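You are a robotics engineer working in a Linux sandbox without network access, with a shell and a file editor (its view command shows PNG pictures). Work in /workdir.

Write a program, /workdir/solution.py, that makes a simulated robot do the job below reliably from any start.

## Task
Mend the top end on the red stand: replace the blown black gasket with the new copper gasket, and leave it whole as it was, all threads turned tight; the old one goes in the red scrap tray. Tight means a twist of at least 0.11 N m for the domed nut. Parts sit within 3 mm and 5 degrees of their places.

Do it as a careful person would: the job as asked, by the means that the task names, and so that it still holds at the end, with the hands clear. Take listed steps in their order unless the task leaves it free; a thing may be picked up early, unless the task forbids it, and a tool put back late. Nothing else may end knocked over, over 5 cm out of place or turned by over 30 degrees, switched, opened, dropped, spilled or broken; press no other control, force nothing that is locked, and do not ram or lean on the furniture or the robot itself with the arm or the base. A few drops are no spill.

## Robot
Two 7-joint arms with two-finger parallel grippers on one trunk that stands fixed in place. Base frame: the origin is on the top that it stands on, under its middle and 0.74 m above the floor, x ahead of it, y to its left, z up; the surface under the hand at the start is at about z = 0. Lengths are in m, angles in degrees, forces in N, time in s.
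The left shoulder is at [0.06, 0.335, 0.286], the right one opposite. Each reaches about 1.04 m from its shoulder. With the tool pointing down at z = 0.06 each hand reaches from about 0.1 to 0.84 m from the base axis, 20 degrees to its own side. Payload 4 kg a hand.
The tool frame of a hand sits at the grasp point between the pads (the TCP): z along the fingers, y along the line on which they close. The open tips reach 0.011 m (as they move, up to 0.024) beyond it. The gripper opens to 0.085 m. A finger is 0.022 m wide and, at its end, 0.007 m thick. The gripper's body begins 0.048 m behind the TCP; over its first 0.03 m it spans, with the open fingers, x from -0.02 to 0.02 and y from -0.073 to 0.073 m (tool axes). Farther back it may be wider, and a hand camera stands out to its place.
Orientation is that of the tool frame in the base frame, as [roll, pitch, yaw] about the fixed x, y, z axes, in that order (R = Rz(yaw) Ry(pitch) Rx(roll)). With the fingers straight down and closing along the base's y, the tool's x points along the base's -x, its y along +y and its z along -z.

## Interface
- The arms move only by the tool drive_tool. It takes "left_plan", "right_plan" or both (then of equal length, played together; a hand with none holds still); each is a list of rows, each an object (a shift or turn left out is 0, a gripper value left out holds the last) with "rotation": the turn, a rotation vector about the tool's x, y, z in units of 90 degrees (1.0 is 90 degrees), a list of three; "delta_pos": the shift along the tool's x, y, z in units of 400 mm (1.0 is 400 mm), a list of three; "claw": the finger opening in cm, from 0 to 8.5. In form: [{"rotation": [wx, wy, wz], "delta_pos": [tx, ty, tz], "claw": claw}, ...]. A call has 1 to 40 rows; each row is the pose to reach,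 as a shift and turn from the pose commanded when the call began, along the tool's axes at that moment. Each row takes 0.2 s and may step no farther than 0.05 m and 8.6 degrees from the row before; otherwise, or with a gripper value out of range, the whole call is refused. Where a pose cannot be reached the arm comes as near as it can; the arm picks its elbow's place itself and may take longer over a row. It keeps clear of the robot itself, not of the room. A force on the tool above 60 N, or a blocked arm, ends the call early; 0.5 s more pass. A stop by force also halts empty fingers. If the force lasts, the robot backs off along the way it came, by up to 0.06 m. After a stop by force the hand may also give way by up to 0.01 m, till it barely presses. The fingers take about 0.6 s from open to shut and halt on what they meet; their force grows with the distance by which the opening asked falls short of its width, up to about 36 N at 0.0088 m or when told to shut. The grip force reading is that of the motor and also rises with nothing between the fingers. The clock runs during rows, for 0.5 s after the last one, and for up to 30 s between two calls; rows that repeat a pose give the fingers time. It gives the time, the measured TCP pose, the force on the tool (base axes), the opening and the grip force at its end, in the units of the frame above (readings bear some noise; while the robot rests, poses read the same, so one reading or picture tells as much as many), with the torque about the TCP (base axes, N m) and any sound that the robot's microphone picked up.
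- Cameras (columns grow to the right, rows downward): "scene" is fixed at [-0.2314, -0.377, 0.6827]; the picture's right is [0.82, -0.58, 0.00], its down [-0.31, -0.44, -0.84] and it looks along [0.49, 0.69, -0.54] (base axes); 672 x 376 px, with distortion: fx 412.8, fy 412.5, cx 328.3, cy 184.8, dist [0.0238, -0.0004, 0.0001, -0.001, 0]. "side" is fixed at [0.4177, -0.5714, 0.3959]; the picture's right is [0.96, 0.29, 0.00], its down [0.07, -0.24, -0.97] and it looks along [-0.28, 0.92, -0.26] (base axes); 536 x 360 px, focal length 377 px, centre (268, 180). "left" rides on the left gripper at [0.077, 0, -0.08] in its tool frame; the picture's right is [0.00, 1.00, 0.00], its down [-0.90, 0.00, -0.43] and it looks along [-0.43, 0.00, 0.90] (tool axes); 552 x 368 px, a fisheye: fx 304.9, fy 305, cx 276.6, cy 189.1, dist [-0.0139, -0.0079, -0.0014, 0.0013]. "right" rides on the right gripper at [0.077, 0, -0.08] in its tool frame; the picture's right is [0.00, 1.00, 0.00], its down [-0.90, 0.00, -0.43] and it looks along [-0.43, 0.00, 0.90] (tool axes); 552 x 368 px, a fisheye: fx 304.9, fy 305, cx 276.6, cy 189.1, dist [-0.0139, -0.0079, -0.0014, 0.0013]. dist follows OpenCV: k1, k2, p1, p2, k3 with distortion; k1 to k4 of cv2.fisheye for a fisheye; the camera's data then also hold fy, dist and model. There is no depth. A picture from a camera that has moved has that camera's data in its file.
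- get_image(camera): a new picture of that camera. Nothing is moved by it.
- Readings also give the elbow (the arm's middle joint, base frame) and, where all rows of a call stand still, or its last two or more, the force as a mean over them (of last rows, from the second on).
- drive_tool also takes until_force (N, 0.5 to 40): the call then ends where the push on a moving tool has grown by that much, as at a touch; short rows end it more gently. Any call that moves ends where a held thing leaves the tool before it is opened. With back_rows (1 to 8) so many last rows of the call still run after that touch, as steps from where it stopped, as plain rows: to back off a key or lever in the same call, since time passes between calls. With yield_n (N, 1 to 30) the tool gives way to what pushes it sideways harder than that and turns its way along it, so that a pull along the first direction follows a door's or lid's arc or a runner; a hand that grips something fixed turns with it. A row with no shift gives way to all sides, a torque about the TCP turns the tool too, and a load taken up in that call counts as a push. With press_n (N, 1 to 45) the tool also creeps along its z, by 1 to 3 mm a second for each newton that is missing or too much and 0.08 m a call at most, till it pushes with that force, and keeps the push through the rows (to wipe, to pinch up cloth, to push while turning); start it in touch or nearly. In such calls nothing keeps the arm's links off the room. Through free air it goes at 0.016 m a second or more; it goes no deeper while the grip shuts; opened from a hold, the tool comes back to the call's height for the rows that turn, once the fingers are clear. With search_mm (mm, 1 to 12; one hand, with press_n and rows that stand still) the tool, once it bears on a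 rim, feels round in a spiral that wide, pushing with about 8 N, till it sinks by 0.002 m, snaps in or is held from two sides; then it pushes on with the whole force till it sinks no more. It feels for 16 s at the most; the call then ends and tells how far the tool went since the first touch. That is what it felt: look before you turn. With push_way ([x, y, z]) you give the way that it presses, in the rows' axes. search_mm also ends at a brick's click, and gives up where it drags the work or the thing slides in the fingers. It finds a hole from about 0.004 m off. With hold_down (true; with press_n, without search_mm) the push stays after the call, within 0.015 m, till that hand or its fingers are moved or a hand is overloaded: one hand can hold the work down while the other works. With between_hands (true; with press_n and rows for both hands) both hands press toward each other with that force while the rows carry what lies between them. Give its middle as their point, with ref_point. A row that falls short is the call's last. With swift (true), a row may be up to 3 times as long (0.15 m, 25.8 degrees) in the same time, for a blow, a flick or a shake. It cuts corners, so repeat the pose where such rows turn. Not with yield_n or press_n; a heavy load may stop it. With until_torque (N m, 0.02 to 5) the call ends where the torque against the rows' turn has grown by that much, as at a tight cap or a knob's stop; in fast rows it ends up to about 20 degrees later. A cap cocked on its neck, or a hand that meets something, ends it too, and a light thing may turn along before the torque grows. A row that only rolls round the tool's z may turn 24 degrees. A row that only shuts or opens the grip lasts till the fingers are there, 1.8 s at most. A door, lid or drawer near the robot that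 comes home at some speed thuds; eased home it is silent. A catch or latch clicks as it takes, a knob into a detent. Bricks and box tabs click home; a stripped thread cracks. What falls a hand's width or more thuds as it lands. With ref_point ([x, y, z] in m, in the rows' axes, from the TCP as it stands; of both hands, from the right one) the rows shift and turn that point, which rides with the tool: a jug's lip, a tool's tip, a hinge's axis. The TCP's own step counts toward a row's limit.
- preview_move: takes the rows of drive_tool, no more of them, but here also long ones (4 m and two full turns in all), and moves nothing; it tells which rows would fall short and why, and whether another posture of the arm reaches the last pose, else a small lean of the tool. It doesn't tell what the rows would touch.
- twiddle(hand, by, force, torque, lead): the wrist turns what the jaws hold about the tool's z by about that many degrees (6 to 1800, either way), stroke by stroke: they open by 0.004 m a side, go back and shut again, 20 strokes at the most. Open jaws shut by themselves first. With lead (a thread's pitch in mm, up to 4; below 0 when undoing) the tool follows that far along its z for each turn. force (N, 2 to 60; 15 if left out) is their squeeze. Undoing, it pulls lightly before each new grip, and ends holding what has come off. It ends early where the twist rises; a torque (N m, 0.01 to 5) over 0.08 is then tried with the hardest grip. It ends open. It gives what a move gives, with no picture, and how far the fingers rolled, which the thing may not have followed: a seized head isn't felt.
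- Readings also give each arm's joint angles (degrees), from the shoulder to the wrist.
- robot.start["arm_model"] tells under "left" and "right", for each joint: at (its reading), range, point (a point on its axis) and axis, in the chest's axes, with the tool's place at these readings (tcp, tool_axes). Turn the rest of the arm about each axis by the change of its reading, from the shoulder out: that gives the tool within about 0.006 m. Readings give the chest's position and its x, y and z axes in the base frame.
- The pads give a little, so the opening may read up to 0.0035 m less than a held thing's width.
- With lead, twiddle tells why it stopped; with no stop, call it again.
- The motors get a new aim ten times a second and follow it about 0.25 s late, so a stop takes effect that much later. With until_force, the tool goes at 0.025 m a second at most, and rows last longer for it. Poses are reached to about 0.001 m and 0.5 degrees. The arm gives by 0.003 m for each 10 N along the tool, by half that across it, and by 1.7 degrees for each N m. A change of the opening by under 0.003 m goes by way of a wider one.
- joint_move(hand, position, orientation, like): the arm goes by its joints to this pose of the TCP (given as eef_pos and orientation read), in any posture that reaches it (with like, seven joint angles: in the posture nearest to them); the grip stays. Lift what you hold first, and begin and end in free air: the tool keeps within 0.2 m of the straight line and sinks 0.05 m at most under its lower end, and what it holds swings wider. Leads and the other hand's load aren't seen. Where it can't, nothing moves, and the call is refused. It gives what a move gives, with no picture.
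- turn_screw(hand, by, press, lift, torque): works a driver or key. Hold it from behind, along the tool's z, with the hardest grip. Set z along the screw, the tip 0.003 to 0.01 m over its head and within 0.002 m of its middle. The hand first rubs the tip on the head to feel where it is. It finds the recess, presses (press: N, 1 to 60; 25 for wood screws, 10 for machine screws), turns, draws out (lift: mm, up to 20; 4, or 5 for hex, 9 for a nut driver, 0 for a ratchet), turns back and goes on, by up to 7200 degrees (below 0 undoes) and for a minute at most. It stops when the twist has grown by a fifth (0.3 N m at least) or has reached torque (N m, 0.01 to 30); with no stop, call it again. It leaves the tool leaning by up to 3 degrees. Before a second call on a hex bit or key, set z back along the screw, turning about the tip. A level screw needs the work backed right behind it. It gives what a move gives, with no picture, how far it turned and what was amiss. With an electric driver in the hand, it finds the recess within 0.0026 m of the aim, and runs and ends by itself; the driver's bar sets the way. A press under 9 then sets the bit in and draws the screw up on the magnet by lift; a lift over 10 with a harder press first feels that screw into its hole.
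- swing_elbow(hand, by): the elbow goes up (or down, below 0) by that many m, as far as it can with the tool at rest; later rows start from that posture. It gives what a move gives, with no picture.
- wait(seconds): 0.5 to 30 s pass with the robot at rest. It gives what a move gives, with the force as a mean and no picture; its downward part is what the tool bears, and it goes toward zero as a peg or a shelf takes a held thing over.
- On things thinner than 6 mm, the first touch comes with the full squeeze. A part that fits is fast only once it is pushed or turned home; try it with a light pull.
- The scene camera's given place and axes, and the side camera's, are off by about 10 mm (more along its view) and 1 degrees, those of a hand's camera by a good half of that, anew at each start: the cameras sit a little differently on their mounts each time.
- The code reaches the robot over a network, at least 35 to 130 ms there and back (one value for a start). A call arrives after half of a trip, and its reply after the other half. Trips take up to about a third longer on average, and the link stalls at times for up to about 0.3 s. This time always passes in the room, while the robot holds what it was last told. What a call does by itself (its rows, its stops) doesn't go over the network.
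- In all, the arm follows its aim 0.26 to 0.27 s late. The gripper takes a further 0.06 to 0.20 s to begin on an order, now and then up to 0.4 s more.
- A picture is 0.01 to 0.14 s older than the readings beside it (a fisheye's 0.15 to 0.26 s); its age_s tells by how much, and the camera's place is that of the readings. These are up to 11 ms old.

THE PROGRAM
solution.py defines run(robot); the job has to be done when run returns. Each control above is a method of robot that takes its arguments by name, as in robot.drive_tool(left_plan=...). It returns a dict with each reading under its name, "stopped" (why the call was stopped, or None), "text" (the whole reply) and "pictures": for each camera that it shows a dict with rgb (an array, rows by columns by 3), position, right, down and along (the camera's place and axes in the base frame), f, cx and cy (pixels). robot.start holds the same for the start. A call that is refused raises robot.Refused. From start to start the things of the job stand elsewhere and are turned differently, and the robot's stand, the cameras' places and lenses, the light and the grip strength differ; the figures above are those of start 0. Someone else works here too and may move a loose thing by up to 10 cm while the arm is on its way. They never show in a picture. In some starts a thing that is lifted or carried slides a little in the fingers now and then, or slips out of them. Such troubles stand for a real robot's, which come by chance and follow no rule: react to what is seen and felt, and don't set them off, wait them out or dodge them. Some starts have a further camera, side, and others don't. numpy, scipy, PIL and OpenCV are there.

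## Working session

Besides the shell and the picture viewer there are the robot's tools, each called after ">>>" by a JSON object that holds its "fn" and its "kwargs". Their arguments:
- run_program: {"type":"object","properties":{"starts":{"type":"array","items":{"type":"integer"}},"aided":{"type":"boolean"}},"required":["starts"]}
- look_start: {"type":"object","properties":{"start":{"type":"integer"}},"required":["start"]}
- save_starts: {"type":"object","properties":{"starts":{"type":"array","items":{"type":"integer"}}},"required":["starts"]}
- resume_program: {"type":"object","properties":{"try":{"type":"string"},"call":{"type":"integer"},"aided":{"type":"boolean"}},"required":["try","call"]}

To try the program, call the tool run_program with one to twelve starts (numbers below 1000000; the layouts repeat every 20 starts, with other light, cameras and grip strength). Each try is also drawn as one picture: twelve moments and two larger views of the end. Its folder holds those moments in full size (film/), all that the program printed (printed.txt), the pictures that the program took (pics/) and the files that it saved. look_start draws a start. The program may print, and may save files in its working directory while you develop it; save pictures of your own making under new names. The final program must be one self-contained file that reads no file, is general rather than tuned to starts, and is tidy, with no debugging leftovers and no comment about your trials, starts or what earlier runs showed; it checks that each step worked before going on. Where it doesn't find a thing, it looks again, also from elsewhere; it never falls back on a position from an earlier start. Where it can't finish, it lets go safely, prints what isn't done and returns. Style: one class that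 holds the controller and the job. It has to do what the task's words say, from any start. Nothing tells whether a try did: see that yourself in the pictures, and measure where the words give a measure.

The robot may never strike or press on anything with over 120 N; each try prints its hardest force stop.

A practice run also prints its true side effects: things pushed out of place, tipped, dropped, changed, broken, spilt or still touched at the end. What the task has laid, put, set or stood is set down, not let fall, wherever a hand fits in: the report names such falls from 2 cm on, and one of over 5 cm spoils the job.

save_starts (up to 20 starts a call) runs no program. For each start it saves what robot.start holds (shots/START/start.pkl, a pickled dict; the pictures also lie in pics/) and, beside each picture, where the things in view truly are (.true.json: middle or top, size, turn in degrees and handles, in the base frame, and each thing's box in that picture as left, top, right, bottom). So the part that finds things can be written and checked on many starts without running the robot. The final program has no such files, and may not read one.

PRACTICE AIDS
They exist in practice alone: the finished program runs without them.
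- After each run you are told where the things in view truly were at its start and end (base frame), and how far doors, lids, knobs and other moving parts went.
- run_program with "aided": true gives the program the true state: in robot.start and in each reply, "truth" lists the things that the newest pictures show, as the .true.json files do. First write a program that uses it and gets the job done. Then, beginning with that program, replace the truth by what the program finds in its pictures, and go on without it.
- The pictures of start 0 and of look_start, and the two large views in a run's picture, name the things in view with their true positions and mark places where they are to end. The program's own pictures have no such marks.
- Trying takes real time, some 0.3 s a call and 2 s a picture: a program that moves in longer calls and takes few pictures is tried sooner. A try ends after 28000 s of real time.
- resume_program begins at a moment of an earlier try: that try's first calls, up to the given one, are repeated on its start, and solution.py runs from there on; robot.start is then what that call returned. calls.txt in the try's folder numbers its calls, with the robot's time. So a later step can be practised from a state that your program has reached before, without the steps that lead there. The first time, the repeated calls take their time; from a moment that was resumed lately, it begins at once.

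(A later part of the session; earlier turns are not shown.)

```bash
cd /workdir; sed -n 1,450p dev/job.py
```

```text
"""Changes the head gasket of the top end on the red stand, with the right hand and its camera.

The four domed nuts come off and are stood on the bench. The head is lifted by its valve springs,
with camshaft and rocker carrier riding on it. The gaskets are changed by their tabs, and all goes
back in reverse. Parts are found by drawing their outlines onto the edges in the pictures.

A pose is (place, axes). The hand is told by place, heading (where its camera points, in degrees
and not wrapped, so that it also tells the wrist's winding) and lean (back from the camera's side).
"""
import itertools
import re

import cv2
import numpy as np
from scipy import ndimage
from scipy.optimize import least_squares
from scipy.spatial.transform import Rotation


def turn(axis, degrees):
    return Rotation.from_euler(axis, degrees, degrees=True).as_matrix()


def wrap(angle, period=360):
    return (angle + period / 2) % period - period / 2


def bearing(vector):
    return np.degrees(np.arctan2(vector[1], vector[0]))


def up(z):
    return np.array([0.0, 0.0, z])


def level(place, z=0.0):
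    return np.array([place[0], place[1], z])


def apart(one, other):
    """Distance as seen from above."""
    return np.linalg.norm((one - other)[..., :2], axis=-1)


def raised(pose, z):
    return pose[0] + up(z), pose[1]


def tilt(pose):
    return np.degrees(np.arccos(min(pose[1][2, 2], 1.0)))


def tool_axes(heading, lean=0.0):
    return turn('z', heading) @ np.diag([1.0, -1.0, -1.0]) @ turn('y', lean)


def pinching(place, heading, lean):
    """The hand's pose that has its fingertips over the place and its TCP at the place's height."""
    return place - PINCH * level(tool_axes(heading, lean)[:, 2]), heading, lean


def tip_reach(opening):
    """How far the fingertips stand out beyond the TCP."""
    return np.sqrt(0.058 ** 2 - (max(opening - 0.012, 0) / 2) ** 2) - 0.0339


def creases(image, faint):
    """The edges in a picture, as doubled angles whose length nears 1 where the step is well over `faint`."""
    doubled = ((np.gradient(image, axis=1) + 1j * np.gradient(image, axis=0)) ** 2).sum(2)
    field = doubled / (np.abs(doubled) + faint ** 2)
    return np.dstack([field.real, field.imag]).astype(np.float32)


def draw_nut(axes, sight):
    """A nut with these axes as seen along the z of `sight`, 0.5 mm a pixel and lit from above."""
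    across = np.arange(-28, 29, dtype=np.float32) / 2
    u, v, w = np.meshgrid(across, across, np.arange(-13, 13, 0.2, dtype=np.float32), sparse=True)
    x, y, z = (a * u + b * v + c * w for a, b, c in np.float32(axes.T @ sight))
    radius, flats = np.hypot(x, y), np.maximum(np.abs(x), 0.5 * np.abs(x) + 0.866 * np.abs(y))
    solid = (z < -7.5) & (radius < 8.5) | (z < 2.2) & (flats < 7) | (np.hypot(radius, z - 3.2) < 5.8)
    solid &= (z > -9) & ((radius > 3.6) | (z > 1))
    depth = cv2.GaussianBlur(np.where(solid.any(2), 0.2 * solid.argmax(2), 16), (0, 0), 0.6)
    normals = np.dstack([*np.gradient(depth, 0.5)[::-1], -np.ones_like(depth)])
    light = np.maximum(normals @ sight[2] / np.linalg.norm(normals, axis=2), 0) * solid.any(2)
    return cv2.GaussianBlur(light, (0, 0), 1)[..., None]


# Outlines are rows of (point, tangent) in mm, about the middle of the four studs,
# with the gasket's tab toward -y and z up from the part's foot.

def edge(x0, y0, x1, y1, z):
    length = np.hypot(x1 - x0, y1 - y0)
    count = max(int(length / 1.5), 2)
    u = (np.arange(count) + 0.5) / count
    return np.c_[x0 + (x1 - x0) * u, y0 + (y1 - y0) * u,
                 np.tile([z, (x1 - x0) / length, (y1 - y0) / length, 0], (count, 1))]


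def arc(x, y, radius, z, first=0, last=360):
    count = max(int(np.radians(last - first) * radius / 1.2), 3)
    a = np.radians(first + (last - first) * (np.arange(count) + 0.5) / count)
    return np.c_[x + radius * np.cos(a), y + radius * np.sin(a), np.full(count, z),
                 -np.sin(a), np.cos(a), np.zeros(count)]


def mirrored(*lines):
    return np.vstack(lines + tuple(line * [-1, 1, 1, 1, -1, 1] for line in lines))


def plate(x, y0, y1, r, z, gap=0):
    """A rectangle with round corners, left open for `gap` to each side of the middle of its low end."""
    return mirrored(edge(gap, y0, x - r, y0, z), arc(x - r, y0 + r, r, z, 270, 360),
                    edge(x, y0 + r, x, y1 - r, z), arc(x - r, y1 - r, r, z, 0, 90), edge(x - r, y1, 0, y1, z))


def part(name, lines, solids, floors, swatch=((0, 0, 0),), tint=lambda red, blue, light: True):
    """A part's edges, the boxes that it fills, the heights it may stand at, and where it shows which colour."""
    rows = np.vstack(lines)
    return {'name': name, 'points': rows[:, :3] / 1000, 'tangents': rows[:, 3:], 'floors': floors,
            'solids': np.reshape(solids, (-1, 2, 3)) / 1000, 'swatch': np.array(swatch) / 1000, 'tint': tint}


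STAND_BOLTS = [(x, y, 8) for x in (-48, 48) for y in (-56, 64)]
STUDS = [(24, -29), (-24, 29), (24, 29), (-24, -29)]
TAB_LINES = mirrored(edge(11, -69, 11, -42, 2), edge(0, -72.6, 8, -72.6, 2))
GASKET_LINES = [plate(36, -40, 52, 9, 2, gap=12), TAB_LINES, plate(22.5, 38, 46.6, 1, 2), arc(0, 0, 19.9, 2),
                *(arc(x, y, 4.8, 2) for x, y in STUDS)]
GASKET_SOLIDS = [[(-36, -40, 0), (36, 52, 1)], [(-11, -73, 0), (11, -40, 1)]]
GASKET_SWATCH = [(30, 14, 2), (-30, 14, 2), (30, -16, 2), (0, 31, 2), (-12, -31, 2)]
GASKET_RIM = np.array([(x, 49.2, 0) for x in range(-20, 21, 5)]) / 1000
DARK = 1.1    # between black gasket and bare metal, as a share of the picture's middle brightness
HEAD_LINES = np.vstack([
    plate(45.9, -50, 57, 14, 36.5), plate(11.7, -7, 7, 1, 86.5),
    mirrored(edge(0, 47, 22.7, 47, 40), edge(22.7, 39, 22.7, 47, 40), edge(0, 38, 26, 38, 76),
             edge(0, -38, 26, -38, 76), edge(32.8, 15, 32.8, 31, 76), edge(32.8, -31, 32.8, -15, 76),
             arc(33, 0, 13.7, 76, 95, 150), arc(33, 0, 13.7, 76, 210, 265))])
HEAD_SOLIDS = np.array([[(-44, -48, 0), (44, 55, 33)], [(-31, -37, 33), (31, 37, 75)], [(-11, -6.5, 75), (11, 6.5, 86)],
                        [(-28, -4, 75), (28, 4, 82)], [(-19, 39, 33), (19, 45, 73)]])
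CYLINDER_SOLIDS = [[(-45, -49, 12), (45, 56, 94)], *([(x - 4.5, y - 4.5, 99), (x + 4.5, y + 4.5, 185)] for x, y in STUDS)]
ENGINE_BULK = np.array([[(-50, -54, 12), (50, 61, 195)]]) / 1000

ENGINE = part('top end', [HEAD_LINES + [0, 0, 97, 0, 0, 0], TAB_LINES + [0, 0, 96, 0, 0, 0], plate(58, -66, 74, 1, 8),
                          *(arc(x, y, 7, z) for x, y, z in STAND_BOLTS)],
              [*HEAD_SOLIDS + [0, 0, 97], *CYLINDER_SOLIDS, *([(x - 9, y - 9, 174), (x + 9, y + 9, 191)] for x, y in STUDS)], [0])
HEAD = part('head', [HEAD_LINES, *(arc(x, y, 5, 76) for x, y in STUDS)], HEAD_SOLIDS, [0])
OLD_GASKET = part('old gasket', GASKET_LINES, GASKET_SOLIDS, [0.002, 0.02], GASKET_SWATCH,
                  lambda red, blue, light: blue > 0.82 and red < 1.3 and light < DARK)
NEW_GASKET = part('new gasket', GASKET_LINES + [arc(0, 0, 23, 2)], GASKET_SOLIDS, [0.02, 0.002], GASKET_SWATCH,
                  lambda red, blue, light: blue < 0.82 and red > 1.05)
TRAY = part('scrap tray', [plate(62.3, -84.6, 84.6, 9, 23)], [], [0],
            [(x, y, 4) for x in (-50, 50) for y in (-60, 0, 60)], lambda red, blue, light: red > 1.8)

# Heights over the bench, and the sizes that the fingers meet (m).
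GASKET_SEAT, HEAD_SEAT, NUT_SEAT, THREAD_START, STUD_TOP, TRAY_FLOOR = 0.096, 0.097, 0.173, 0.181, 0.185, 0.004
TRAVEL_HEIGHT, WRIST_RANGE = 0.24, 152
PITCH = 0.00125
PINCH = 0.0175    # how far beyond the TCP the pads meet a small thing
NUT_WIDTH, NUT_GRIP, NUT_OPEN = 0.014, 0.0275, 0.023
NUT_POSTURES = [turn('z', yaw) for yaw in range(0, 60, 15)] + [turn('z', yaw) @ turn('y', 98) for yaw in range(0, 360, 15)]
HEAD_WIDTH, HEAD_GRIP, HEAD_OPEN = 0.065, np.array([0, 0.002, 0.0595]), 0.078
TAB_WIDTH, TAB_GRIP, TAB_OPEN = 0.0215, np.array([0, -0.065, 0.001]), 0.036
TORQUE_AIM, TORQUE_ENOUGH = 0.2, 0.135
ATTEMPTS = 5

# The robot's own footprint; the hand as discs (ahead, aside, height, radius) about its fingertips;
# and what a load and the fingers round it need of the bench, as discs (ahead, aside, radius).
RIGHT_BASE, LEFT_BASE = np.array([0.06, -0.33, 0]), np.array([0.06, 0.33, 0])
HAND_ROOM = [*((0, 0, height, 0.05) for height in (0.1, 0.17, 0.24, 0.31)), *((0, y, 0.065, 0.024) for y in (-0.05, 0.05)),
             *((0.08, y, 0.1, 0.025) for y in (-0.033, 0, 0.033))]
NUT_ROOM = {'discs': [(0, 0, 0.016), (0, -0.015, 0.014), (0, 0.015, 0.014)], 'height': NUT_GRIP, 'radius': 0.016}
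HEAD_ROOM = {'discs': [(x, y, 0.023) for x in (-0.03, 0, 0.033) for y in (-0.024, 0, 0.024)],
             'height': HEAD_GRIP[2], 'radius': 0.062}
ALL_ROUND = np.arange(-180, 180, 15)
CELL = 0.003


class TopEndRepair:
    def __init__(self, robot):
        self.robot = robot
        self.reading = robot.start
        self.adopt_measured_pose()
        self.mount = np.zeros(6)    # how far the hand camera sits off its given place and axes
        self.poses = {}             # where each part was last known to be
        self.held = None            # the part in the hand, with its pose in the tool's frame
        self.engine = self.gasket_seat = self.bench = None
        self.overviews = []         # pictures of the bench as it was at first
        self.taken = {}             # places on the bench that are in use, as (middle, radius)
        self.nuts = []

    # ---------------------------------------------------------------- moving

    def tool(self):
        return (np.array(self.reading['right_eef_pos']),
                Rotation.from_euler('xyz', self.reading['right_orientation'], degrees=True).as_matrix())

    def fingertips(self):
        place, axes = self.tool()
        return place + PINCH * axes[:, 2]

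    def opening(self):
        return self.reading['right_opening']

    def holds(self, width):
        return abs(self.opening() - width) < 0.003

    def adopt_measured_pose(self):
        self.aim = self.place, axes = self.tool()
        wound = self.reading['right_joint angles'][6] + bearing(self.place - RIGHT_BASE)
        self.heading = wound + wrap(bearing(axes[:, 1]) + 90 - wound)
        self.lean = round(np.degrees(np.arcsin(axes[2, 0])) / 3) * 3

    def here(self):
        return self.place, self.heading, self.lean

    @staticmethod
    def line(start, end, step=0.045, opening=None):
        """Waypoints (place, heading, lean, opening) from start to end, easing into the last."""
        length = np.linalg.norm(end[0] - start[0])
        most = 23.5 if start[2] == end[2] == 0 and length < min(0.004, 3e-5 * abs(end[1] - start[1])) else 8.3
        count = int(np.ceil(max(length / step, np.hypot(end[1] - start[1], end[2] - start[2]) / most, 1e-6)))
        shares = [i / count for i in range(1, count)]
        shares += [1 - rest / length for rest in (0.012, 0.004, 0.001) if rest < 0.6 * length / count] + [1]
        return [(*(a + (b - a) * share for a, b in zip(start, end)), opening) for share in shares]

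    def rows(self, way):
        rows, turning = [], np.zeros(3)
        for place, heading, lean, opening in way:
            short = Rotation.from_matrix(self.aim[1].T @ tool_axes(heading, lean)).as_rotvec(degrees=True)
            long = short * (1 - 360 / max(np.linalg.norm(short), 1e-9))
            turning = min(short, long, key=lambda other: np.linalg.norm(other - turning))
            rows.append({'delta_pos': (self.aim[1].T @ (place - self.aim[0]) / 0.4).tolist(),
                         'rotation': (turning / 90).tolist()})
            if opening is not None:
                rows[-1]['claw'] = 100 * opening
        return rows

    def drive(self, way, **options):
        """Plays the waypoints. False if a touch, a twist or a lost load ended them early."""
        for first in range(0, len(way), 40):
            start, rows = self.place, way[first:first + 40]
            self.reading = self.robot.drive_tool(right_plan=self.rows(rows), **options)
            self.place, self.heading, self.lean, _ = rows[-1]
            self.aim = self.place, tool_axes(self.heading, self.lean)
            stopped = self.reading['stopped']
            if stopped and 'until_force' in options and 'measured' not in stopped:
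                along = (self.place - start) / np.linalg.norm(self.place - start)
                self.place = start + along * ((self.tool()[0] - start) @ along)
                self.aim = self.place, self.aim[1]
            elif stopped or 'press_n' in options:
                self.adopt_measured_pose()
            if stopped and not options and 'left the tool' not in stopped:
                raise RuntimeError(stopped)
            if stopped:
                return False
        return True

    def move(self, place, heading=None, lean=None, step=0.045, **options):
        end = place, self.heading if heading is None else heading, self.lean if lean is None else lean
        return self.drive(self.line(self.here(), end, step), **options)

    def feel(self, place, force):
        """Moves gently toward the place. True if something stopped the hand on the way."""
        return not self.move(place, step=0.004, until_force=force)

    def grip(self, opening):
        self.drive([(*self.here(), opening)] * 2)

    def settle(self):
        """Trims the aim in free air until the hand reads where it was told to be."""
        for _ in range(2):
            place, axes = self.tool()
            shift, twist = place - self.place, Rotation.from_matrix(axes @ self.aim[1].T).as_rotvec()
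            if np.linalg.norm(shift) > 0.008:
                raise RuntimeError('the arm fell short of its aim')
            if np.abs(shift).max() < 0.0006 and np.linalg.norm(twist) < 0.007:
                return
            self.aim = self.aim[0] + 0.7 * shift, Rotation.from_rotvec(0.7 * twist).as_matrix() @ self.aim[1]
            self.drive([(*self.here(), None)])

    def reach(self, way):
        """How many of the waypoints the arm can reach, one after the other."""
        short = self.robot.preview_move(right_plan=self.rows(way)).get('right hand would fall short')
        return int(re.search(r'\d+', short).group()) - 1 if short else len(way)

    def way_up(self, pose, height):
        """Corners from the pose straight up to the height. A hand that leans for a nut rights itself on the way."""
        place, heading, lean = pose
        if self.held or 0 <= lean <= 20:
            return [pose, (level(place, max(place[2], height)), heading, lean)]
        return [pose, (level(place, max(place[2], 0.16)), heading, lean), (level(place, max(place[2], height)), heading, 0)]

    def route(self, place, heading, lean):
        """The corners of a way to the pose: straight up, across above everything, and straight down.

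        Close to either shoulder the hand does its turning farther out. None if there is no way."""
        there = place, heading, lean
        if apart(place, self.place) < 0.008 and abs(heading - self.heading) + abs(lean - self.lean) < 8:
            return [self.here(), there] if self.reach([(*there, None)]) else None
        height = max(TRAVEL_HEIGHT + (0.022 if self.held and self.held[0] is HEAD else 0), place[2])
        rise, fall = self.way_up(self.here(), height), self.way_up(there, height)[::-1]
        hub = (self.place + place) / 2
        for base, least in ((RIGHT_BASE, 0.42), (LEFT_BASE, 0.24)):
            hub = level(base + (hub - base) * max(least / apart(hub, base), 1), height)
        facing = bearing(hub - RIGHT_BASE)
        turning = [(hub, np.clip(pose[1], facing - WRIST_RANGE, facing + WRIST_RANGE), pose[2]) for pose in (rise[-1], fall[0])]
        choices = [rise + fall, rise + turning + fall]
        if min(apart(self.place, RIGHT_BASE), apart(place, RIGHT_BASE)) < 0.36 and abs(heading - self.heading) > 60:
            choices.reverse()
        for corners in choices:
            way = [(*(a + (b - a) * share for a, b in zip(one, other)), None) for one, other in zip(corners, corners[1:])
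                   for share in np.linspace(0, 1, min(40 // (len(corners) - 1), 6) + 1)[1:]]
            if self.reach(way) == len(way):
                return corners
        return None

    def travel(self, place, heading, lean=0, opening=None, exact=True):
        """False if the load was lost on the way."""
        corners = self.route(place, heading, lean)
        if not corners:
            raise RuntimeError('there is no way for the arm')
        way = [(*self.here(), None)]
        for start, end in zip(corners, corners[1:]):
            rising = end[0][2] > start[0][2] and end is not corners[-1]
            way += self.line(start, end, 0.025 if self.held else 0.045, None if rising else opening)
        if not self.drive(way):
            return False
        if exact:
            self.settle()
        return True

    def first_reachable(self, hand_poses):
        """The first (place, heading, lean) that the arm can travel to, with its heading wound to suit the wrist."""
        for place, heading, lean in hand_poses:
            facing = bearing(place - RIGHT_BASE)
            hand = place, facing + wrap(heading - facing), lean
            if self.route(*hand):
                return hand
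        return None

    def hand_for(self, pose):
        """The hand's place, heading and lean that bring the held part to the pose."""
        _, offset, relative = self.held
        axes = pose[1] @ relative.T
        heading = self.heading + wrap(bearing(axes[:, 1]) + 90 - self.heading)
        lean = np.degrees(np.arcsin(axes[2, 0]))
        return pose[0] - tool_axes(heading, lean) @ offset, heading, lean

    def held_pose(self):
        (place, axes), (_, offset, relative) = self.tool(), self.held
        return place + axes @ offset, axes @ relative

    def note_held(self, model, pose):
        place, axes = self.tool()
        self.held = model, (pose[0] - place) @ axes, axes.T @ pose[1]

    def release(self):
        if self.held:
            self.poses[self.held[0]['name']], self.held = self.held_pose(), None
        self.grip(min(max(self.opening() + 0.014, 0.026), 0.08))

    def put_down(self):
        """Lowers whatever is in the fingers until it rests, lets go and lifts the hand clear."""
        if self.opening() > 0.003 and self.reading['right_grasp_force'] > 5:
            self.feel(level(self.place, 0.015), 8 if self.opening() > 0.04 else 3)
        self.release()
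        self.move(self.place + up(0.05))

    def untwist(self):
        """Goes back to the arm's usual posture if the shoulder has swung round or the elbow or wrist has turned over."""
        angles = self.reading['right_joint angles']
        if not self.held and (abs(angles[0] - bearing(self.place - RIGHT_BASE)) > 75 or angles[3] < 8 or angles[5] < 0):
            self.move(level(self.place, 0.42))
            self.reading = self.robot.joint_move(hand='right', position=[0.36, -0.03, 0.42], orientation=[180, 0, 90],
                                                 like=[45, 15, 0, 70, 0, 95, 45])
            self.adopt_measured_pose()

    def stow_left_arm(self, shoulder):
        """Folds the left arm out to its side, its shoulder turned by the given angle."""
        angles = [shoulder, -10, shoulder + 75, 80, 10, 100, -150]
        model = self.robot.start['arm_model']['left']
        place, axes = np.array(model['tcp']), np.array(model['tool_axes']).T
        for angle, at, point, axis in reversed(list(zip(angles, model['at'], model['point'], model['axis']))):
            rotation = Rotation.from_rotvec(np.array(axis) * (angle - at), degrees=True).as_matrix()
            place, axes = point + rotation @ (place - point), rotation @ axes
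        self.reading = self.robot.joint_move(
            hand='left', position=(place + self.robot.start['chest position']).tolist(),
            orientation=Rotation.from_matrix(axes).as_euler('xyz', degrees=True).tolist(), like=angles)

    # ---------------------------------------------------------------- seeing

    def look(self):
        picture = self.robot.get_image(camera='right')['pictures']['right']
        image = cv2.GaussianBlur(np.asarray(picture['rgb'], np.float32), (0, 0), 0.6)
        half, tip = self.opening() / 2 - 0.0015, tip_reach(self.opening()) + 0.002
        finger = np.array([[(-0.013, half, -0.03), (0.013, half + 0.018, tip)],
                           [(-0.019, half, -0.07), (0.019, half + 0.05, tip - 0.04)]])
        screens = {'fingers': (self.tool(), np.vstack([finger, finger * [1, -1, 1]]))}
        if self.engine:
            screens[ENGINE['name']] = self.engine, np.array(CYLINDER_SOLIDS) / 1000
        if self.held:
            screens[self.held[0]['name']] = self.held_pose(), self.held[0]['solids']
        axes = np.array([picture['right'], picture['down'], picture['along']], float).T
        return {'image': image / max(np.median(image.max(2)), 1), 'position': np.array(picture['position'], float),
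                'axes': Rotation.from_matrix(axes).as_matrix(), 'focal': np.array([picture['f'], picture['fy']]),
                'centre': np.array([picture['cx'], picture['cy']]), 'dist': list(picture['dist']), 'screens': screens,
                'hand': self.here()}

    def look_from(self, hand_poses):
        """A picture from the first of the poses that the arm can reach; None if it reaches none."""
        self.untwist()
        hand = self.first_reachable(hand_poses)
        if hand:
            self.travel(*hand, opening=None if self.held else 0.085, exact=False)
        return hand and self.look()

    def look_around(self, place):
        """Yields pictures of the place from above, each from another side or from higher up."""
        heading = self.heading
        for height, side in itertools.product((0.3, 0.4), (0, 180, 90, -90)):
            offsets = [(0, 0.55 * height, 0), (0, -0.55 * height, 0)] if self.held else [(0.03, 0, 0)]
            spots = [level(place, height) + turn('z', heading + side) @ offset for offset in offsets]
            view = self.look_from((spot, heading + side, 0) for spot in sorted(spots, key=lambda spot: -spot[0]))
            if view:
                yield view

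    def camera(self, view, mount=None):
        mount = self.mount if mount is None else mount
        return view['position'] + view['axes'] @ mount[:3], view['axes'] @ Rotation.from_rotvec(mount[3:]).as_matrix()

    def project(self, view, points, mount=None):
        place, axes = self.camera(view, mount)
        local = (points - place) @ axes
        radial = np.maximum(np.hypot(local[..., 0], local[..., 1]), 1e-9)
        angle = np.arctan2(radial, local[..., 2])
        bent = angle * np.polyval([*view['dist'][::-1], 1], np.minimum(angle, 1.4) ** 2)
        return local[..., :2] * (bent / radial)[..., None] * view['focal'] + view['centre']

    def visible(self, view, points, **screens):
        """Which points lie in the picture with no box between them and the camera."""
        pixels = self.project(view, points)
        seen = (pixels > 4).all(-1) & (pixels < np.array(view['image'].shape[1::-1]) - 5).all(-1)
        for (place, axes), boxes in {**view['screens'], **screens}.values():
            local = (points - place) @ axes
            way = (self.camera(view)[0] - place) @ axes - local + 1e-9
            for low, high in boxes:
                cuts = (low - local) / way, (high - local) / way
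                enter, leave = np.minimum(*cuts).max(-1), np.maximum(*cuts).min(-1)
                seen &= (enter > leave) | (leave < 0.005) | (enter > 1)
        return seen
```

```bash
cd /workdir; sed -n 450,880p dev/job.py
```

```text
    @staticmethod
    def sample(view, pixels):
        x, y = np.moveaxis(pixels.astype(np.float32), -1, 0)
        return cv2.remap(view['image'], x, y, cv2.INTER_CUBIC, borderMode=cv2.BORDER_REPLICATE)

    def from_above(self, view, middle, grid, **screens):
        """The picture laid onto the level plane through `middle` (rows along y), and where it is valid."""
        points = middle + np.stack(np.broadcast_arrays(grid, grid[:, None], 0), axis=-1)
        return self.sample(view, self.project(view, points)), self.visible(view, points, **screens)

    def outline(self, view, model, pose):
        """Which of the model's points show, their pixels, and the directions across its edges there."""
        points = pose[0] + model['points'] @ pose[1].T
        seen = self.visible(view, points, **{model['name']: (pose, model['solids'])})
        pixels = self.project(view, points[seen])
        along = self.project(view, points[seen] + 1e-4 * model['tangents'][seen] @ pose[1].T) - pixels
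        return seen, pixels, along[:, ::-1] * [1, -1] / np.linalg.norm(along, axis=1)[:, None]

    def agreement(self, view, model, pose):
        """From 0 to 1: how well the picture shows this part, in its own colour, at this pose."""
        seen, pixels, normals = self.outline(view, model, pose)
        if seen.mean() < 0.2:
            return 0.0
        swatch = pose[0] + model['swatch'] @ pose[1].T
        swatch = swatch[self.visible(view, swatch, **{model['name']: (pose, [])})]
        if len(swatch):
            red, green, blue = np.median(self.sample(view, self.project(view, swatch)[None])[0], axis=0) + 1e-3
            if not model['tint'](red / green, blue / green, green):
                return 0.0
        across, along = (((self.sample(view, (pixels + way)[None]) - self.sample(view, (pixels - way)[None])) ** 2).sum(2)
                         for way in (normals, normals[:, ::-1] * [1, -1]))
        return float(np.mean((across - along) / (across + along + 0.06 ** 2)))

    def match_edges(self, view, model, pose, span):
        """For each point of the model that shows: the strongest edge near it, within `span` metres."""
        seen, pixels, normals = self.outline(view, model, pose)
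        if seen.sum() < 8:
            return None
        distances = np.linalg.norm(pose[0] + model['points'][seen] @ pose[1].T - self.camera(view)[0], axis=1)
        width = np.clip(span * view['focal'][0] / distances, 1.2, 30)
        steps = np.arange(-int(4 * width.max()) - 2, int(4 * width.max()) + 3) / 2
        profiles = self.sample(view, pixels[:, None] + steps[:, None] * normals[:, None])
        slopes = 2 * np.linalg.norm(np.gradient(ndimage.uniform_filter1d(profiles, 3, axis=0), axis=1), axis=2)
        peaks = (slopes[:, 1:-1] >= slopes[:, :-2]) & (slopes[:, 1:-1] > slopes[:, 2:])
        merit = peaks * np.sqrt(slopes[:, 1:-1]) * np.exp(-0.5 * (steps[1:-1] / width[:, None]) ** 2)
        best = merit.argmax(1) + 1
        before, at, after = (slopes[np.arange(len(best)), best + i] for i in (-1, 0, 1))
        offsets = steps[best] + 0.25 * np.clip((before - after) / np.minimum(before - 2 * at + after, -1e-9), -1, 1)
        return view, seen, pixels + offsets[:, None] * normals, normals, np.clip(at / 0.06 - 0.15, 0, 1) * (merit.max(1) > 0)

    def adjust(self, matches, model, pose, free, tolerance):
        """Moves the pose onto the matched edges. `free` names its freedoms; a 'C' also frees the camera's mount."""
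        matches = [match for match in matches if match]
        if not matches:
            return pose
        free = np.array([letter in free for letter in 'xyzXYZCCCCCC'])
        scale = np.repeat([1e-3, 1e-2, 1e-3, 3e-3], 3)
        weights = np.concatenate([match[4] for match in matches])

        def unpack(x):
            change = np.zeros(12)
            change[free] = x * scale[free]
            return (pose[0] + change[:3], pose[1] @ Rotation.from_rotvec(change[3:6]).as_matrix()), self.mount + change[6:]

        def misses(x):
            (place, axes), mount = unpack(x)
            points = place + model['points'] @ axes.T
            across = [((self.project(view, points[seen], mount) - pixels) * normals).sum(1)
                      for view, seen, pixels, normals, _ in matches]
            return np.r_[np.concatenate(across) * weights, 0.1 * x]

        pose, self.mount = unpack(least_squares(misses, np.zeros(free.sum()), loss='cauchy', f_scale=tolerance, max_nfev=15).x)
        return pose

    def fit(self, views, model, pose, free='xyZ', spans=(0.003, 0.0015, 0.0008, 0.0005)):
        for span in spans:
            matches = [self.match_edges(view, model, pose, span) for view in views]
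            pose = self.adjust(matches, model, pose, free, max(span * 600, 0.4))
        return pose

    def search(self, view, model, middle, radius, yaws=np.arange(-180, 180, 7.5), cell=0.002):
        """Yields the upright poses near `middle` at which the model's edges agree best with the picture."""
        size, count = int(np.linalg.norm(model['points'][:, :2], axis=1).max() / cell) + 2, int(radius / cell)
        grid = np.arange(-count - size, count + size + 1) * cell
        scores = np.zeros((len(yaws), 2 * count + 1, 2 * count + 1), np.float32)
        for z in np.unique(model['points'][:, 2]):
            image, valid = self.from_above(view, middle + up(z), grid)
            field = cv2.GaussianBlur(creases(image, 0.04) * valid[..., None], (0, 0), 0.8)
            layer = model['points'][:, 2] == z
            for score, yaw in zip(scores, yaws):
                spots = np.rint((model['points'][layer] @ turn('z', yaw).T)[:, :2] / cell).astype(int) + size
                tangents = model['tangents'][layer] @ turn('z', yaw).T
                doubled = -(tangents[:, 0] + 1j * tangents[:, 1]) ** 2
                stamp = np.zeros((2 * size + 1, 2 * size + 1, 2), np.float32)
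                np.add.at(stamp, (spots[:, 1], spots[:, 0]), np.c_[doubled.real, doubled.imag])
                score += cv2.matchTemplate(field, stamp, cv2.TM_CCORR)
        for _ in range(3):
            index, row, column = np.unravel_index(scores.argmax(), scores.shape)
            yield middle + np.array([column - count, row - count, 0]) * cell, turn('z', yaws[index])
            scores[:, max(row - 10, 0):row + 11, max(column - 10, 0):column + 11] = 0

    def best_fit(self, view, model, guesses, free):
        """The pose that the picture bears out, starting from the guesses; None if it bears out none."""
        best, least = None, 0.5
        for guess in guesses:
            pose = self.fit([view], model, guess, free)
            agreement = self.agreement(view, model, pose)
            if agreement > least:
                best, least = pose, agreement
            if agreement > (0.9 if model is TRAY else 0.65):
                break
        return best

    def spot(self, view, model, near, radius):
        """The part's pose in this picture: on the studs, if it was near them, or else on the bench."""
        pose = None
        if model is TRAY:
            known = [self.poses[TRAY['name']]] if TRAY['name'] in self.poses else []
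            return self.best_fit(view, TRAY, itertools.chain(known, self.search(view, TRAY, level(near), 0.33)), 'xyZ')
        if apart(near, self.engine[0]) < 0.07:
            seat = raised(self.engine, HEAD_SEAT if model is HEAD else GASKET_SEAT)
            hanging = ((seat[0] + up(z), seat[1] @ turn('x', angle)) for z in np.arange(0, 0.095, 0.01)
                       for angle in ((0,) if model is HEAD else (0, 10, -10, 20, -20, 30, -30)))
            pose = self.best_fit(view, model, [seat], 'xyzZ') or self.best_fit(view, model, hanging, 'xyzXYZ')
        for floor in model['floors']:
            free = 'xyzXYZ' if floor < 0.01 and model is not HEAD else 'xyzZ'
            pose = pose or self.best_fit(view, model, self.search(view, model, level(near, floor), radius), free)
        return pose

    def find(self, model, *views):
        """Finds a part in the given pictures or, failing that, in new ones taken round its last place."""
        near = self.poses.get(model['name'], self.engine)[0]
        for view in itertools.chain(views, self.look_around(near)):
            pose = self.spot(view, model, near, 0.03) or self.spot(view, model, near, 0.33)
            if pose:
                self.poses[model['name']] = pose
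                return pose
        raise RuntimeError(f'the {model["name"]} is nowhere to be seen')

    def see_held(self):
        """Measures how the part sits in the fingers now. False if it is not there."""
        model, (place, axes), pivot = self.held[0], self.held_pose(), self.fingertips()
        guesses = ((pivot + axes @ turn('x', angle) @ (axes.T @ (place - pivot) + shift), axes @ turn('x', angle))
                   for angle in (0, -6, 6, -12, 12, -20, 20, -30)
                   for shift in ((0, 0, 0), (0, 0, -0.005), (0, 0.005, 0), (0, -0.005, 0)))
        pose = self.opening() > 0.003 and self.best_fit(self.look(), model, guesses, 'xyzXZ')
        if pose:
            self.note_held(model, pose)
        return bool(pose)

    def see_nut(self, view, near, least, others=()):
        """The pose of a nut that stands or lies within about 14 mm of the place; None if there is none."""
        place, camera = self.camera(view)
        along = near + up(0.008) - place
        sight = np.array([np.cross(camera[:, 1], along), np.cross(along, np.cross(camera[:, 1], along)), along]).T
        sight /= np.linalg.norm(sight, axis=0)
        grid = np.arange(-56, 57) * 0.0005
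        rays = along + grid[:, None] * sight[:, 0] + grid[:, None, None] * sight[:, 1]
        image = np.log(np.maximum(self.sample(view, self.project(view, place + rays)), 0) + 0.1)
        field = cv2.GaussianBlur(creases(image, 0.08), (0, 0), 1.3)
        disc = np.float32(np.hypot(*np.mgrid[-28:29, -28:29]) < 27)
        strength = np.sqrt(cv2.matchTemplate((field ** 2).sum(2), disc, cv2.TM_CCORR) + 15)
        places = (place + rays * (near[2] + 0.0085 - place[2]) / rays[..., 2:])[28:-28, 28:-28]
        bolts = self.engine[0] + np.array(STAND_BOLTS) / 1000 @ self.engine[1].T
        allowed = np.all([apart(places, other) > 0.008 for other in (*bolts, *others)], axis=0)
        best = None
        for axes in NUT_POSTURES:
            stamp = cv2.GaussianBlur(creases(draw_nut(axes, sight), 0.09), (0, 0), 1.3) * disc[..., None]
            score = allowed * cv2.matchTemplate(field, stamp / np.linalg.norm(stamp), cv2.TM_CCORR) / strength + 0.04 * axes[2, 2]
            if score.max() > least:
                best, least = (level(places.reshape(-1, 3)[score.argmax()], near[2]), axes), score.max()
        return best

    def changes(self, pairs, floor, least):
        """Places at that height where something of a nut's size differs within the pairs of pictures, plainest first."""
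        grid = np.arange(-330, 331) * 0.001 if floor == 0 else np.arange(-90, 91) * 0.001
        middle, bulk = level(self.engine[0], floor), (self.engine, ENGINE_BULK if floor == 0 else [])
        total, count = np.zeros((len(grid), len(grid))), 1
        for pair in pairs:
            (now, valid), (then, also) = (self.from_above(view, middle + up(0.007), grid, bulk=bulk) for view in pair)
            now, then = (np.log(np.maximum(image, 0) + 0.1) for image in (now, then))
            now -= cv2.GaussianBlur(now - then, (0, 0), 12)
            differing = np.maximum(now - cv2.dilate(then, None), cv2.erode(then, None) - now).max(2)
            differing = np.clip(differing / 0.1 - 0.3, 0, 1) * (valid & also)
            total += np.maximum(cv2.GaussianBlur(differing, (0, 0), 5) - 1.5 * cv2.GaussianBlur(differing, (0, 0), 14), 0)
            count += valid & also
        plainness = total / count
        peaks = np.argwhere((plainness == ndimage.maximum_filter(plainness, 21)) & (plainness > least))
        return [middle + (grid[column], grid[row], 0) for row, column in sorted(peaks, key=lambda peak: -plainness[tuple(peak)])]

    # ---------------------------------------------------------------- room on the bench

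    def map_bench(self, views):
        """Maps how far each spot is from anything on the bench ('ground') and from what is so big that it may be tall ('air')."""
        grid = np.arange(-110, 111) * CELL
        points = self.engine[0] + np.stack(np.broadcast_arrays(grid, grid[:, None], 0), axis=-1)
        layers = [self.from_above(view, self.engine[0], grid, bulk=(self.engine, ENGINE_BULK)) for view in views]
        mosaic = np.ma.median(np.ma.array([np.log(np.maximum(image, 0.02)) for image, _ in layers],
                                          mask=[np.dstack([~valid] * 3) for _, valid in layers]), axis=0)
        known, mosaic = ~np.ma.getmaskarray(mosaic)[..., 0], mosaic.filled(0)
        hue = ndimage.uniform_filter(mosaic[..., ::2] - mosaic[..., 1:2], (2, 2, 1))
        local = np.abs((points - self.engine[0]) @ self.engine[1] - [0, 0.004, 0])[..., :2]
        off_stand = (local - [0.058, 0.07]).max(-1)
        robot = np.min([apart(points, base) for base in (up(0), LEFT_BASE, RIGHT_BASE)], axis=0) < 0.08
        free = np.zeros_like(known)
        for bare, tolerance in (((off_stand > 0.008) & (off_stand < 0.022), 0.22),
                                (apart(points, np.array([0.06, 0.15, 0])) < 0.03, 0.07)):
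            if (bare & known).any():
                alike = known & (np.linalg.norm(hue - np.median(hue[bare & known], axis=0), axis=2) < tolerance)
                alike &= ndimage.morphological_gradient(mosaic[..., 1], 3) < 0.3
                labels, _ = ndimage.label(ndimage.binary_opening(alike & ~robot, iterations=3))
                free |= np.isin(labels, labels[bare]) & (labels > 0)
        free = ndimage.binary_closing(free, iterations=2) & (off_stand > 0)
        tray = self.poses[TRAY['name']]
        low = free | (np.abs((points - tray[0]) @ tray[1])[..., :2] < [0.066, 0.088]).all(-1)
        wide = ndimage.distance_transform_edt(np.pad(~low, 12, constant_values=True)) * CELL > 0.066
        tall = ndimage.distance_transform_edt(~wide)[12:-12, 12:-12] * CELL < 0.033
        tall |= robot | ((local - [0.047, 0.055]).max(-1) < 0)
        self.bench = {'points': points, 'ground': ndimage.distance_transform_edt(free) * CELL,
                      'air': ndimage.distance_transform_edt(~tall) * CELL}

    def clearance(self, kind, points):
        return ndimage.map_coordinates(self.bench[kind], (points - self.bench['points'][0, 0])[:, 1::-1].T / CELL, order=1)

    def air_room(self, places, heading, lean=0):
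        """How much room the hand has to spare from tall things when its fingertips are at these places."""
        return np.min([self.clearance('air', places + tool_axes(heading, lean) @ (ahead, aside, -height)) - radius
                       for ahead, aside, height, radius in HAND_ROOM], axis=0)

    def ground_room(self, places, heading, need):
        """How much room a load and the fingers have to spare on the bench at these places."""
        spare = []
        for ahead, aside, radius in need['discs']:
            points = places + turn('z', heading) @ (ahead, aside, 0)
            spare.append(self.clearance('ground', points) - radius)
            spare += [apart(points, middle) - size - radius for middle, size in self.taken.values()]
        return np.min(spare, axis=0)

    def choose_spot(self, near, need, headings, lean=0):
        """A free place near the given one to set something down, as the hand's pose there.

        The hand must also have room there when upright, and for any (turn, lean) that the need names under 'next'."""
        ways = list(dict.fromkeys([(0, lean), (0, 0), *need.get('next', ())]))
        places = self.bench['points']
        places = places[(self.bench['ground'] > 0.015) & (np.abs(apart(places, RIGHT_BASE) - 0.49) < 0.21)]
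        merits = np.min([[np.minimum(self.air_room(places, heading + turned, leaning), self.ground_room(places, heading + turned, need))
                          for heading in headings] for turned, leaning in ways], axis=0)
        merits = np.where(merits > 0, np.minimum(merits, 0.012) - 0.04 * apart(places, near), -np.inf)
        for _ in range(60):
            which, best = np.unravel_index(merits.argmax(), merits.shape)
            if merits[which, best] == -np.inf:
                break
            hands = [self.first_reachable([pinching(level(places[best], need['height']), headings[which] + turned, leaning)])
                     for turned, leaning in ways]
            if all(hands):
                return hands[0]
            merits[np.ix_(np.abs(wrap(np.subtract(headings, headings[which]))) < 20, apart(places, places[best]) < 0.03)] = -np.inf
        raise RuntimeError('there is no free place on the bench')

    def set_down(self, name, near, need, headings, lean, force):
        """Stands the load on a free place and lets go. False if it was lost before that."""
        width = self.opening()
        self.taken.pop(name, None)
        for attempt in range(ATTEMPTS):
            place, heading, _ = self.choose_spot(near, need, headings, lean)
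            if not self.travel(place + up(0.03), heading, lean):
                return False
            self.feel(place - up(0.012), force)
            if not self.holds(width):
                return False
            if self.place[2] < place[2] + 0.011:
                self.taken[name] = level(self.fingertips()), need['radius']
                self.release()
                return True
            self.taken[name, attempt] = level(self.fingertips()), need['radius']
        raise RuntimeError('every place that looked free is in use')

    # ---------------------------------------------------------------- surveying

    def survey(self):
        try:
            self.stow_left_arm(25)
        except self.robot.Refused:
            self.travel(np.array([0.4, -0.2, 0.42]), self.heading, exact=False)
            self.stow_left_arm(25)
        for x, y, heading in ((0.25, 0.08, 180), (0.33, 0.08, 0), (0.35, -0.15, 90), (0.35, 0.2, 0), (0.55, 0, 0)):
            view = self.look_from([(np.array([x, y, 0.42]), heading, 0)])
            if view and self.measure_engine(view):
                return
        raise RuntimeError('the top end is nowhere to be seen')

    def measure_engine(self, overview):
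        """Finds the top end, then looks at it from all sides, which also shows how the camera is mounted."""
        pose = next(self.search(overview, ENGINE, level(self.place), 0.26))
        if self.agreement(overview, ENGINE, self.fit([overview], ENGINE, pose, 'xyzZ')) < 0.35:
            return False
        studs = [pose[0] + pose[1] @ (x / 1000, y / 1000, 0) for x, y in STUDS]
        nearest = min(studs, key=lambda stud: apart(stud, LEFT_BASE))
        self.stow_left_arm(float(np.clip(-bearing(nearest - LEFT_BASE), 15, 60)))
        views = [overview]
        for heading, ahead, height in ((180, -0.01, 0.3), (90, -0.01, 0.3), (0, -0.01, 0.3), (0, 0.08, 0.34), (-90, -0.01, 0.3)):
            view = self.look_from((level(pose[0], height) + turn('z', heading + off) @ (ahead, 0, 0), heading + off, 0)
                                  for off in (0, 25, -25))
            views += [view] if view else []
        matches = []
        for view in views:
            own = next(self.search(view, ENGINE, pose[0], 0.026, bearing(pose[1][:, 0]) + np.array([-4, 0, 4]), 0.0015))
            matches.append(self.match_edges(view, ENGINE, self.fit([view], ENGINE, own, 'xyzZ'), 0.0006))
        for tolerance in (10, 2):
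            pose = self.adjust(matches, ENGINE, pose, 'xyZC', tolerance)
        pose = self.fit(views, ENGINE, pose, 'xyZC', (0.0012, 0.0008, 0.0005, 0.0005))
        if len(views) < 4 or np.mean([self.agreement(view, ENGINE, pose) for view in views]) < 0.5:
            self.mount = np.zeros(6)
            return False
        self.engine, self.gasket_seat, self.overviews = pose, raised(pose, GASKET_SEAT), views
        self.poses.update({HEAD['name']: raised(pose, HEAD_SEAT), OLD_GASKET['name']: self.gasket_seat})
        self.nuts = [{'name': f'nut {number}', 'stud': pose[0] + pose[1] @ (x / 1000, y / 1000, 0)}
                     for number, (x, y) in enumerate(STUDS, 1)]
        self.find(TRAY, *views)
        self.map_bench(views)
        gasket = self.poses['rest'] = self.find(NEW_GASKET, *views)
        self.taken['tab'] = gasket[0] + gasket[1] @ TAB_GRIP, 0.055
        self.taken[HEAD['name']] = self.choose_spot(pose[0], HEAD_ROOM, self.head_headings(pose))[0], HEAD_ROOM['radius']
        return True

    # ---------------------------------------------------------------- nuts

    def measure_stroke(self, nut):
        """Finds the headings between which the hand can turn over a stud: whole flats, starting square on."""
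        self.untwist()
        stud, facing = nut['stud'], bearing(nut['stud'] - RIGHT_BASE)
        outward = max(bearing(stud - LEFT_BASE), -60)
        hand = self.first_reachable((level(stud, 0.225), outward + off, 0) for off in (0, 30, -30, 60, 120))
        if not hand:
            raise RuntimeError(f'{nut["name"]} is out of reach')
        self.travel(*hand, opening=None if self.holds(NUT_WIDTH) else NUT_OPEN)
        ends = []
        for side in (-1, 1):
            headings = np.r_[np.arange(self.heading, facing + side * WRIST_RANGE, side * 8)[:39], facing + side * WRIST_RANGE]
            count = self.reach([(level(stud, NUT_SEAT + NUT_GRIP), heading, 0, None) for heading in headings])
            ends.append(headings[max(count - 1, 0)])
        stroke = (ends[1] - ends[0]) // 60 * 60
        if stroke < 60:
            raise RuntimeError(f'there is no room to turn {nut["name"]}')
        low = ends[0] + (bearing(self.engine[1][:, 1]) - ends[0]) % 60
        nut['low'] = low if low + stroke <= ends[1] else (ends[0] + ends[1] - stroke) / 2
        nut['high'] = nut['low'] + stroke

    def regrip(self, place, heading):
        """Waypoints that open the fingers, roll to the heading and shut them on the nut again."""
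        return [(*self.here(), NUT_OPEN), (self.place, self.heading, 0, None),
                *self.line((self.place, self.heading, 0), (place, heading, 0)), (place, heading, 0, 0.0)]

    def comes_off(self, nut):
        """Pulls lightly on the gripped nut. True if it follows the hand past the end of the thread."""
        self.feel(level(nut['stud'], THREAD_START + NUT_GRIP + 0.009), 5)
        return self.holds(NUT_WIDTH) and self.tool()[0][2] > THREAD_START + NUT_GRIP + 0.005

    def unscrew(self, nut, height):
        """Turns the nut up its stud from that height, stroke by stroke, until it is off or the fingers find none."""
        stroke = nut['high'] - nut['low']
        for turned in np.arange(0, 3300, stroke):
            place = level(nut['stud'], min(height + PITCH * turned / 360, THREAD_START) + NUT_GRIP)
            end = place + up(PITCH * stroke / 360 + 0.0012)
            self.drive(self.regrip(place, nut['low']) + self.line((place, nut['low'], 0), (end, nut['high'], 0))
                       + [(end, nut['high'], 0, None)])
            nearly_off = height + PITCH * (turned + stroke) / 360 > THREAD_START - 0.0018
            if not self.holds(NUT_WIDTH) or nearly_off and self.comes_off(nut):
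                return
        raise RuntimeError(f'{nut["name"]} does not come off')

    def take_from_stud(self, nut, height):
        """Unscrews the nut that stands at that height on its stud. False if there is none."""
        self.measure_stroke(nut)
        self.move(self.place, nut['low'])
        if not self.feel(level(nut['stud'], height + NUT_GRIP), 8):
            self.unscrew(nut, height)
        return self.holds(NUT_WIDTH)

    def stand_nut(self, nut, need=NUT_ROOM, lean=0):
        """Sets the held nut down on its stud's side of the engine. True if it is seen upright there."""
        outward = self.engine[0] + 4 * (nut['stud'] - self.engine[0])
        parked = self.opening() > 0.011 and self.set_down(nut['name'], outward, need, ALL_ROUND, lean, 2.5)
        nut.update(place=level(self.fingertips()), heading=self.heading)
        return parked and self.still_stands(nut)

    def park_nut(self, nut):
        nut.update(place=level(self.fingertips()), centred=True)
        if not (self.holds(NUT_WIDTH) and self.stand_nut(nut)):
            self.recover_nut(nut, [])

    def still_stands(self, nut):
        """Hovers over the place where the nut was left. True if it is seen upright there."""
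        self.untwist()
        hand = self.first_reachable([(level(nut['place'], 0.08), nut['heading'], 0)])
        pose = hand and self.travel(*hand, opening=0.03) and self.see_nut(self.look(), nut['place'], 0.33)
        if pose and not (nut['centred'] and apart(pose[0], nut['place']) < 0.003):
            nut.update(place=pose[0], centred=False)
        return bool(pose) and tilt(pose) < 45

    def take_off_nuts(self):
        for nut in self.nuts:
            if not self.take_from_stud(nut, NUT_SEAT):
                raise RuntimeError(f'the fingers get no hold of {nut["name"]}')
            self.park_nut(nut)

    def nut_room(self, place, heading, lean):
        """What room the hand and the open fingers have to spare for taking a nut here, on the bench or on the engine."""
        corners = place + np.array([(x, y, 0) for x in (-0.011, 0, 0.011) for y in (-0.021, 0.021)]) @ turn('z', heading).T
        if place[2] == 0:
            hand, fingers = self.air_room(place[None], heading, lean)[0], self.clearance('ground', corners)
        else:
            hand, fingers = 1 if lean == 0 else -1, np.min([apart(corners, nut['stud']) for nut in self.nuts], axis=0) - 0.011
        for nut in self.nuts:
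            if nut['name'] in self.taken:
                fingers = np.minimum(fingers, apart(corners, nut['place']) - 0.009)
        return min(hand, 0.006), np.clip(fingers, 0, 0.006).mean()

    def nut_grasps(self, place, avoid):
        """The hand's poses that have room to take a nut at this place, the best first."""
        merits = {}
        for heading, lean in itertools.product(ALL_ROUND, (0, -20)):
            hand, fingers = self.nut_room(place, heading, lean)
            if hand > -0.002:
                merits[heading, lean] = (hand + 4 * fingers + 0.0001 * lean
                                         - 0.01 * sum(abs(wrap(heading - other, 180)) < 25 for other in avoid))
        return (pinching(place + up(NUT_GRIP), *way) for way in sorted(merits, key=merits.get, reverse=True))

    def hover_over_nut(self, hand):
        """Comes down gently to look at a nut from over the grasp. False if something is in the way."""
```

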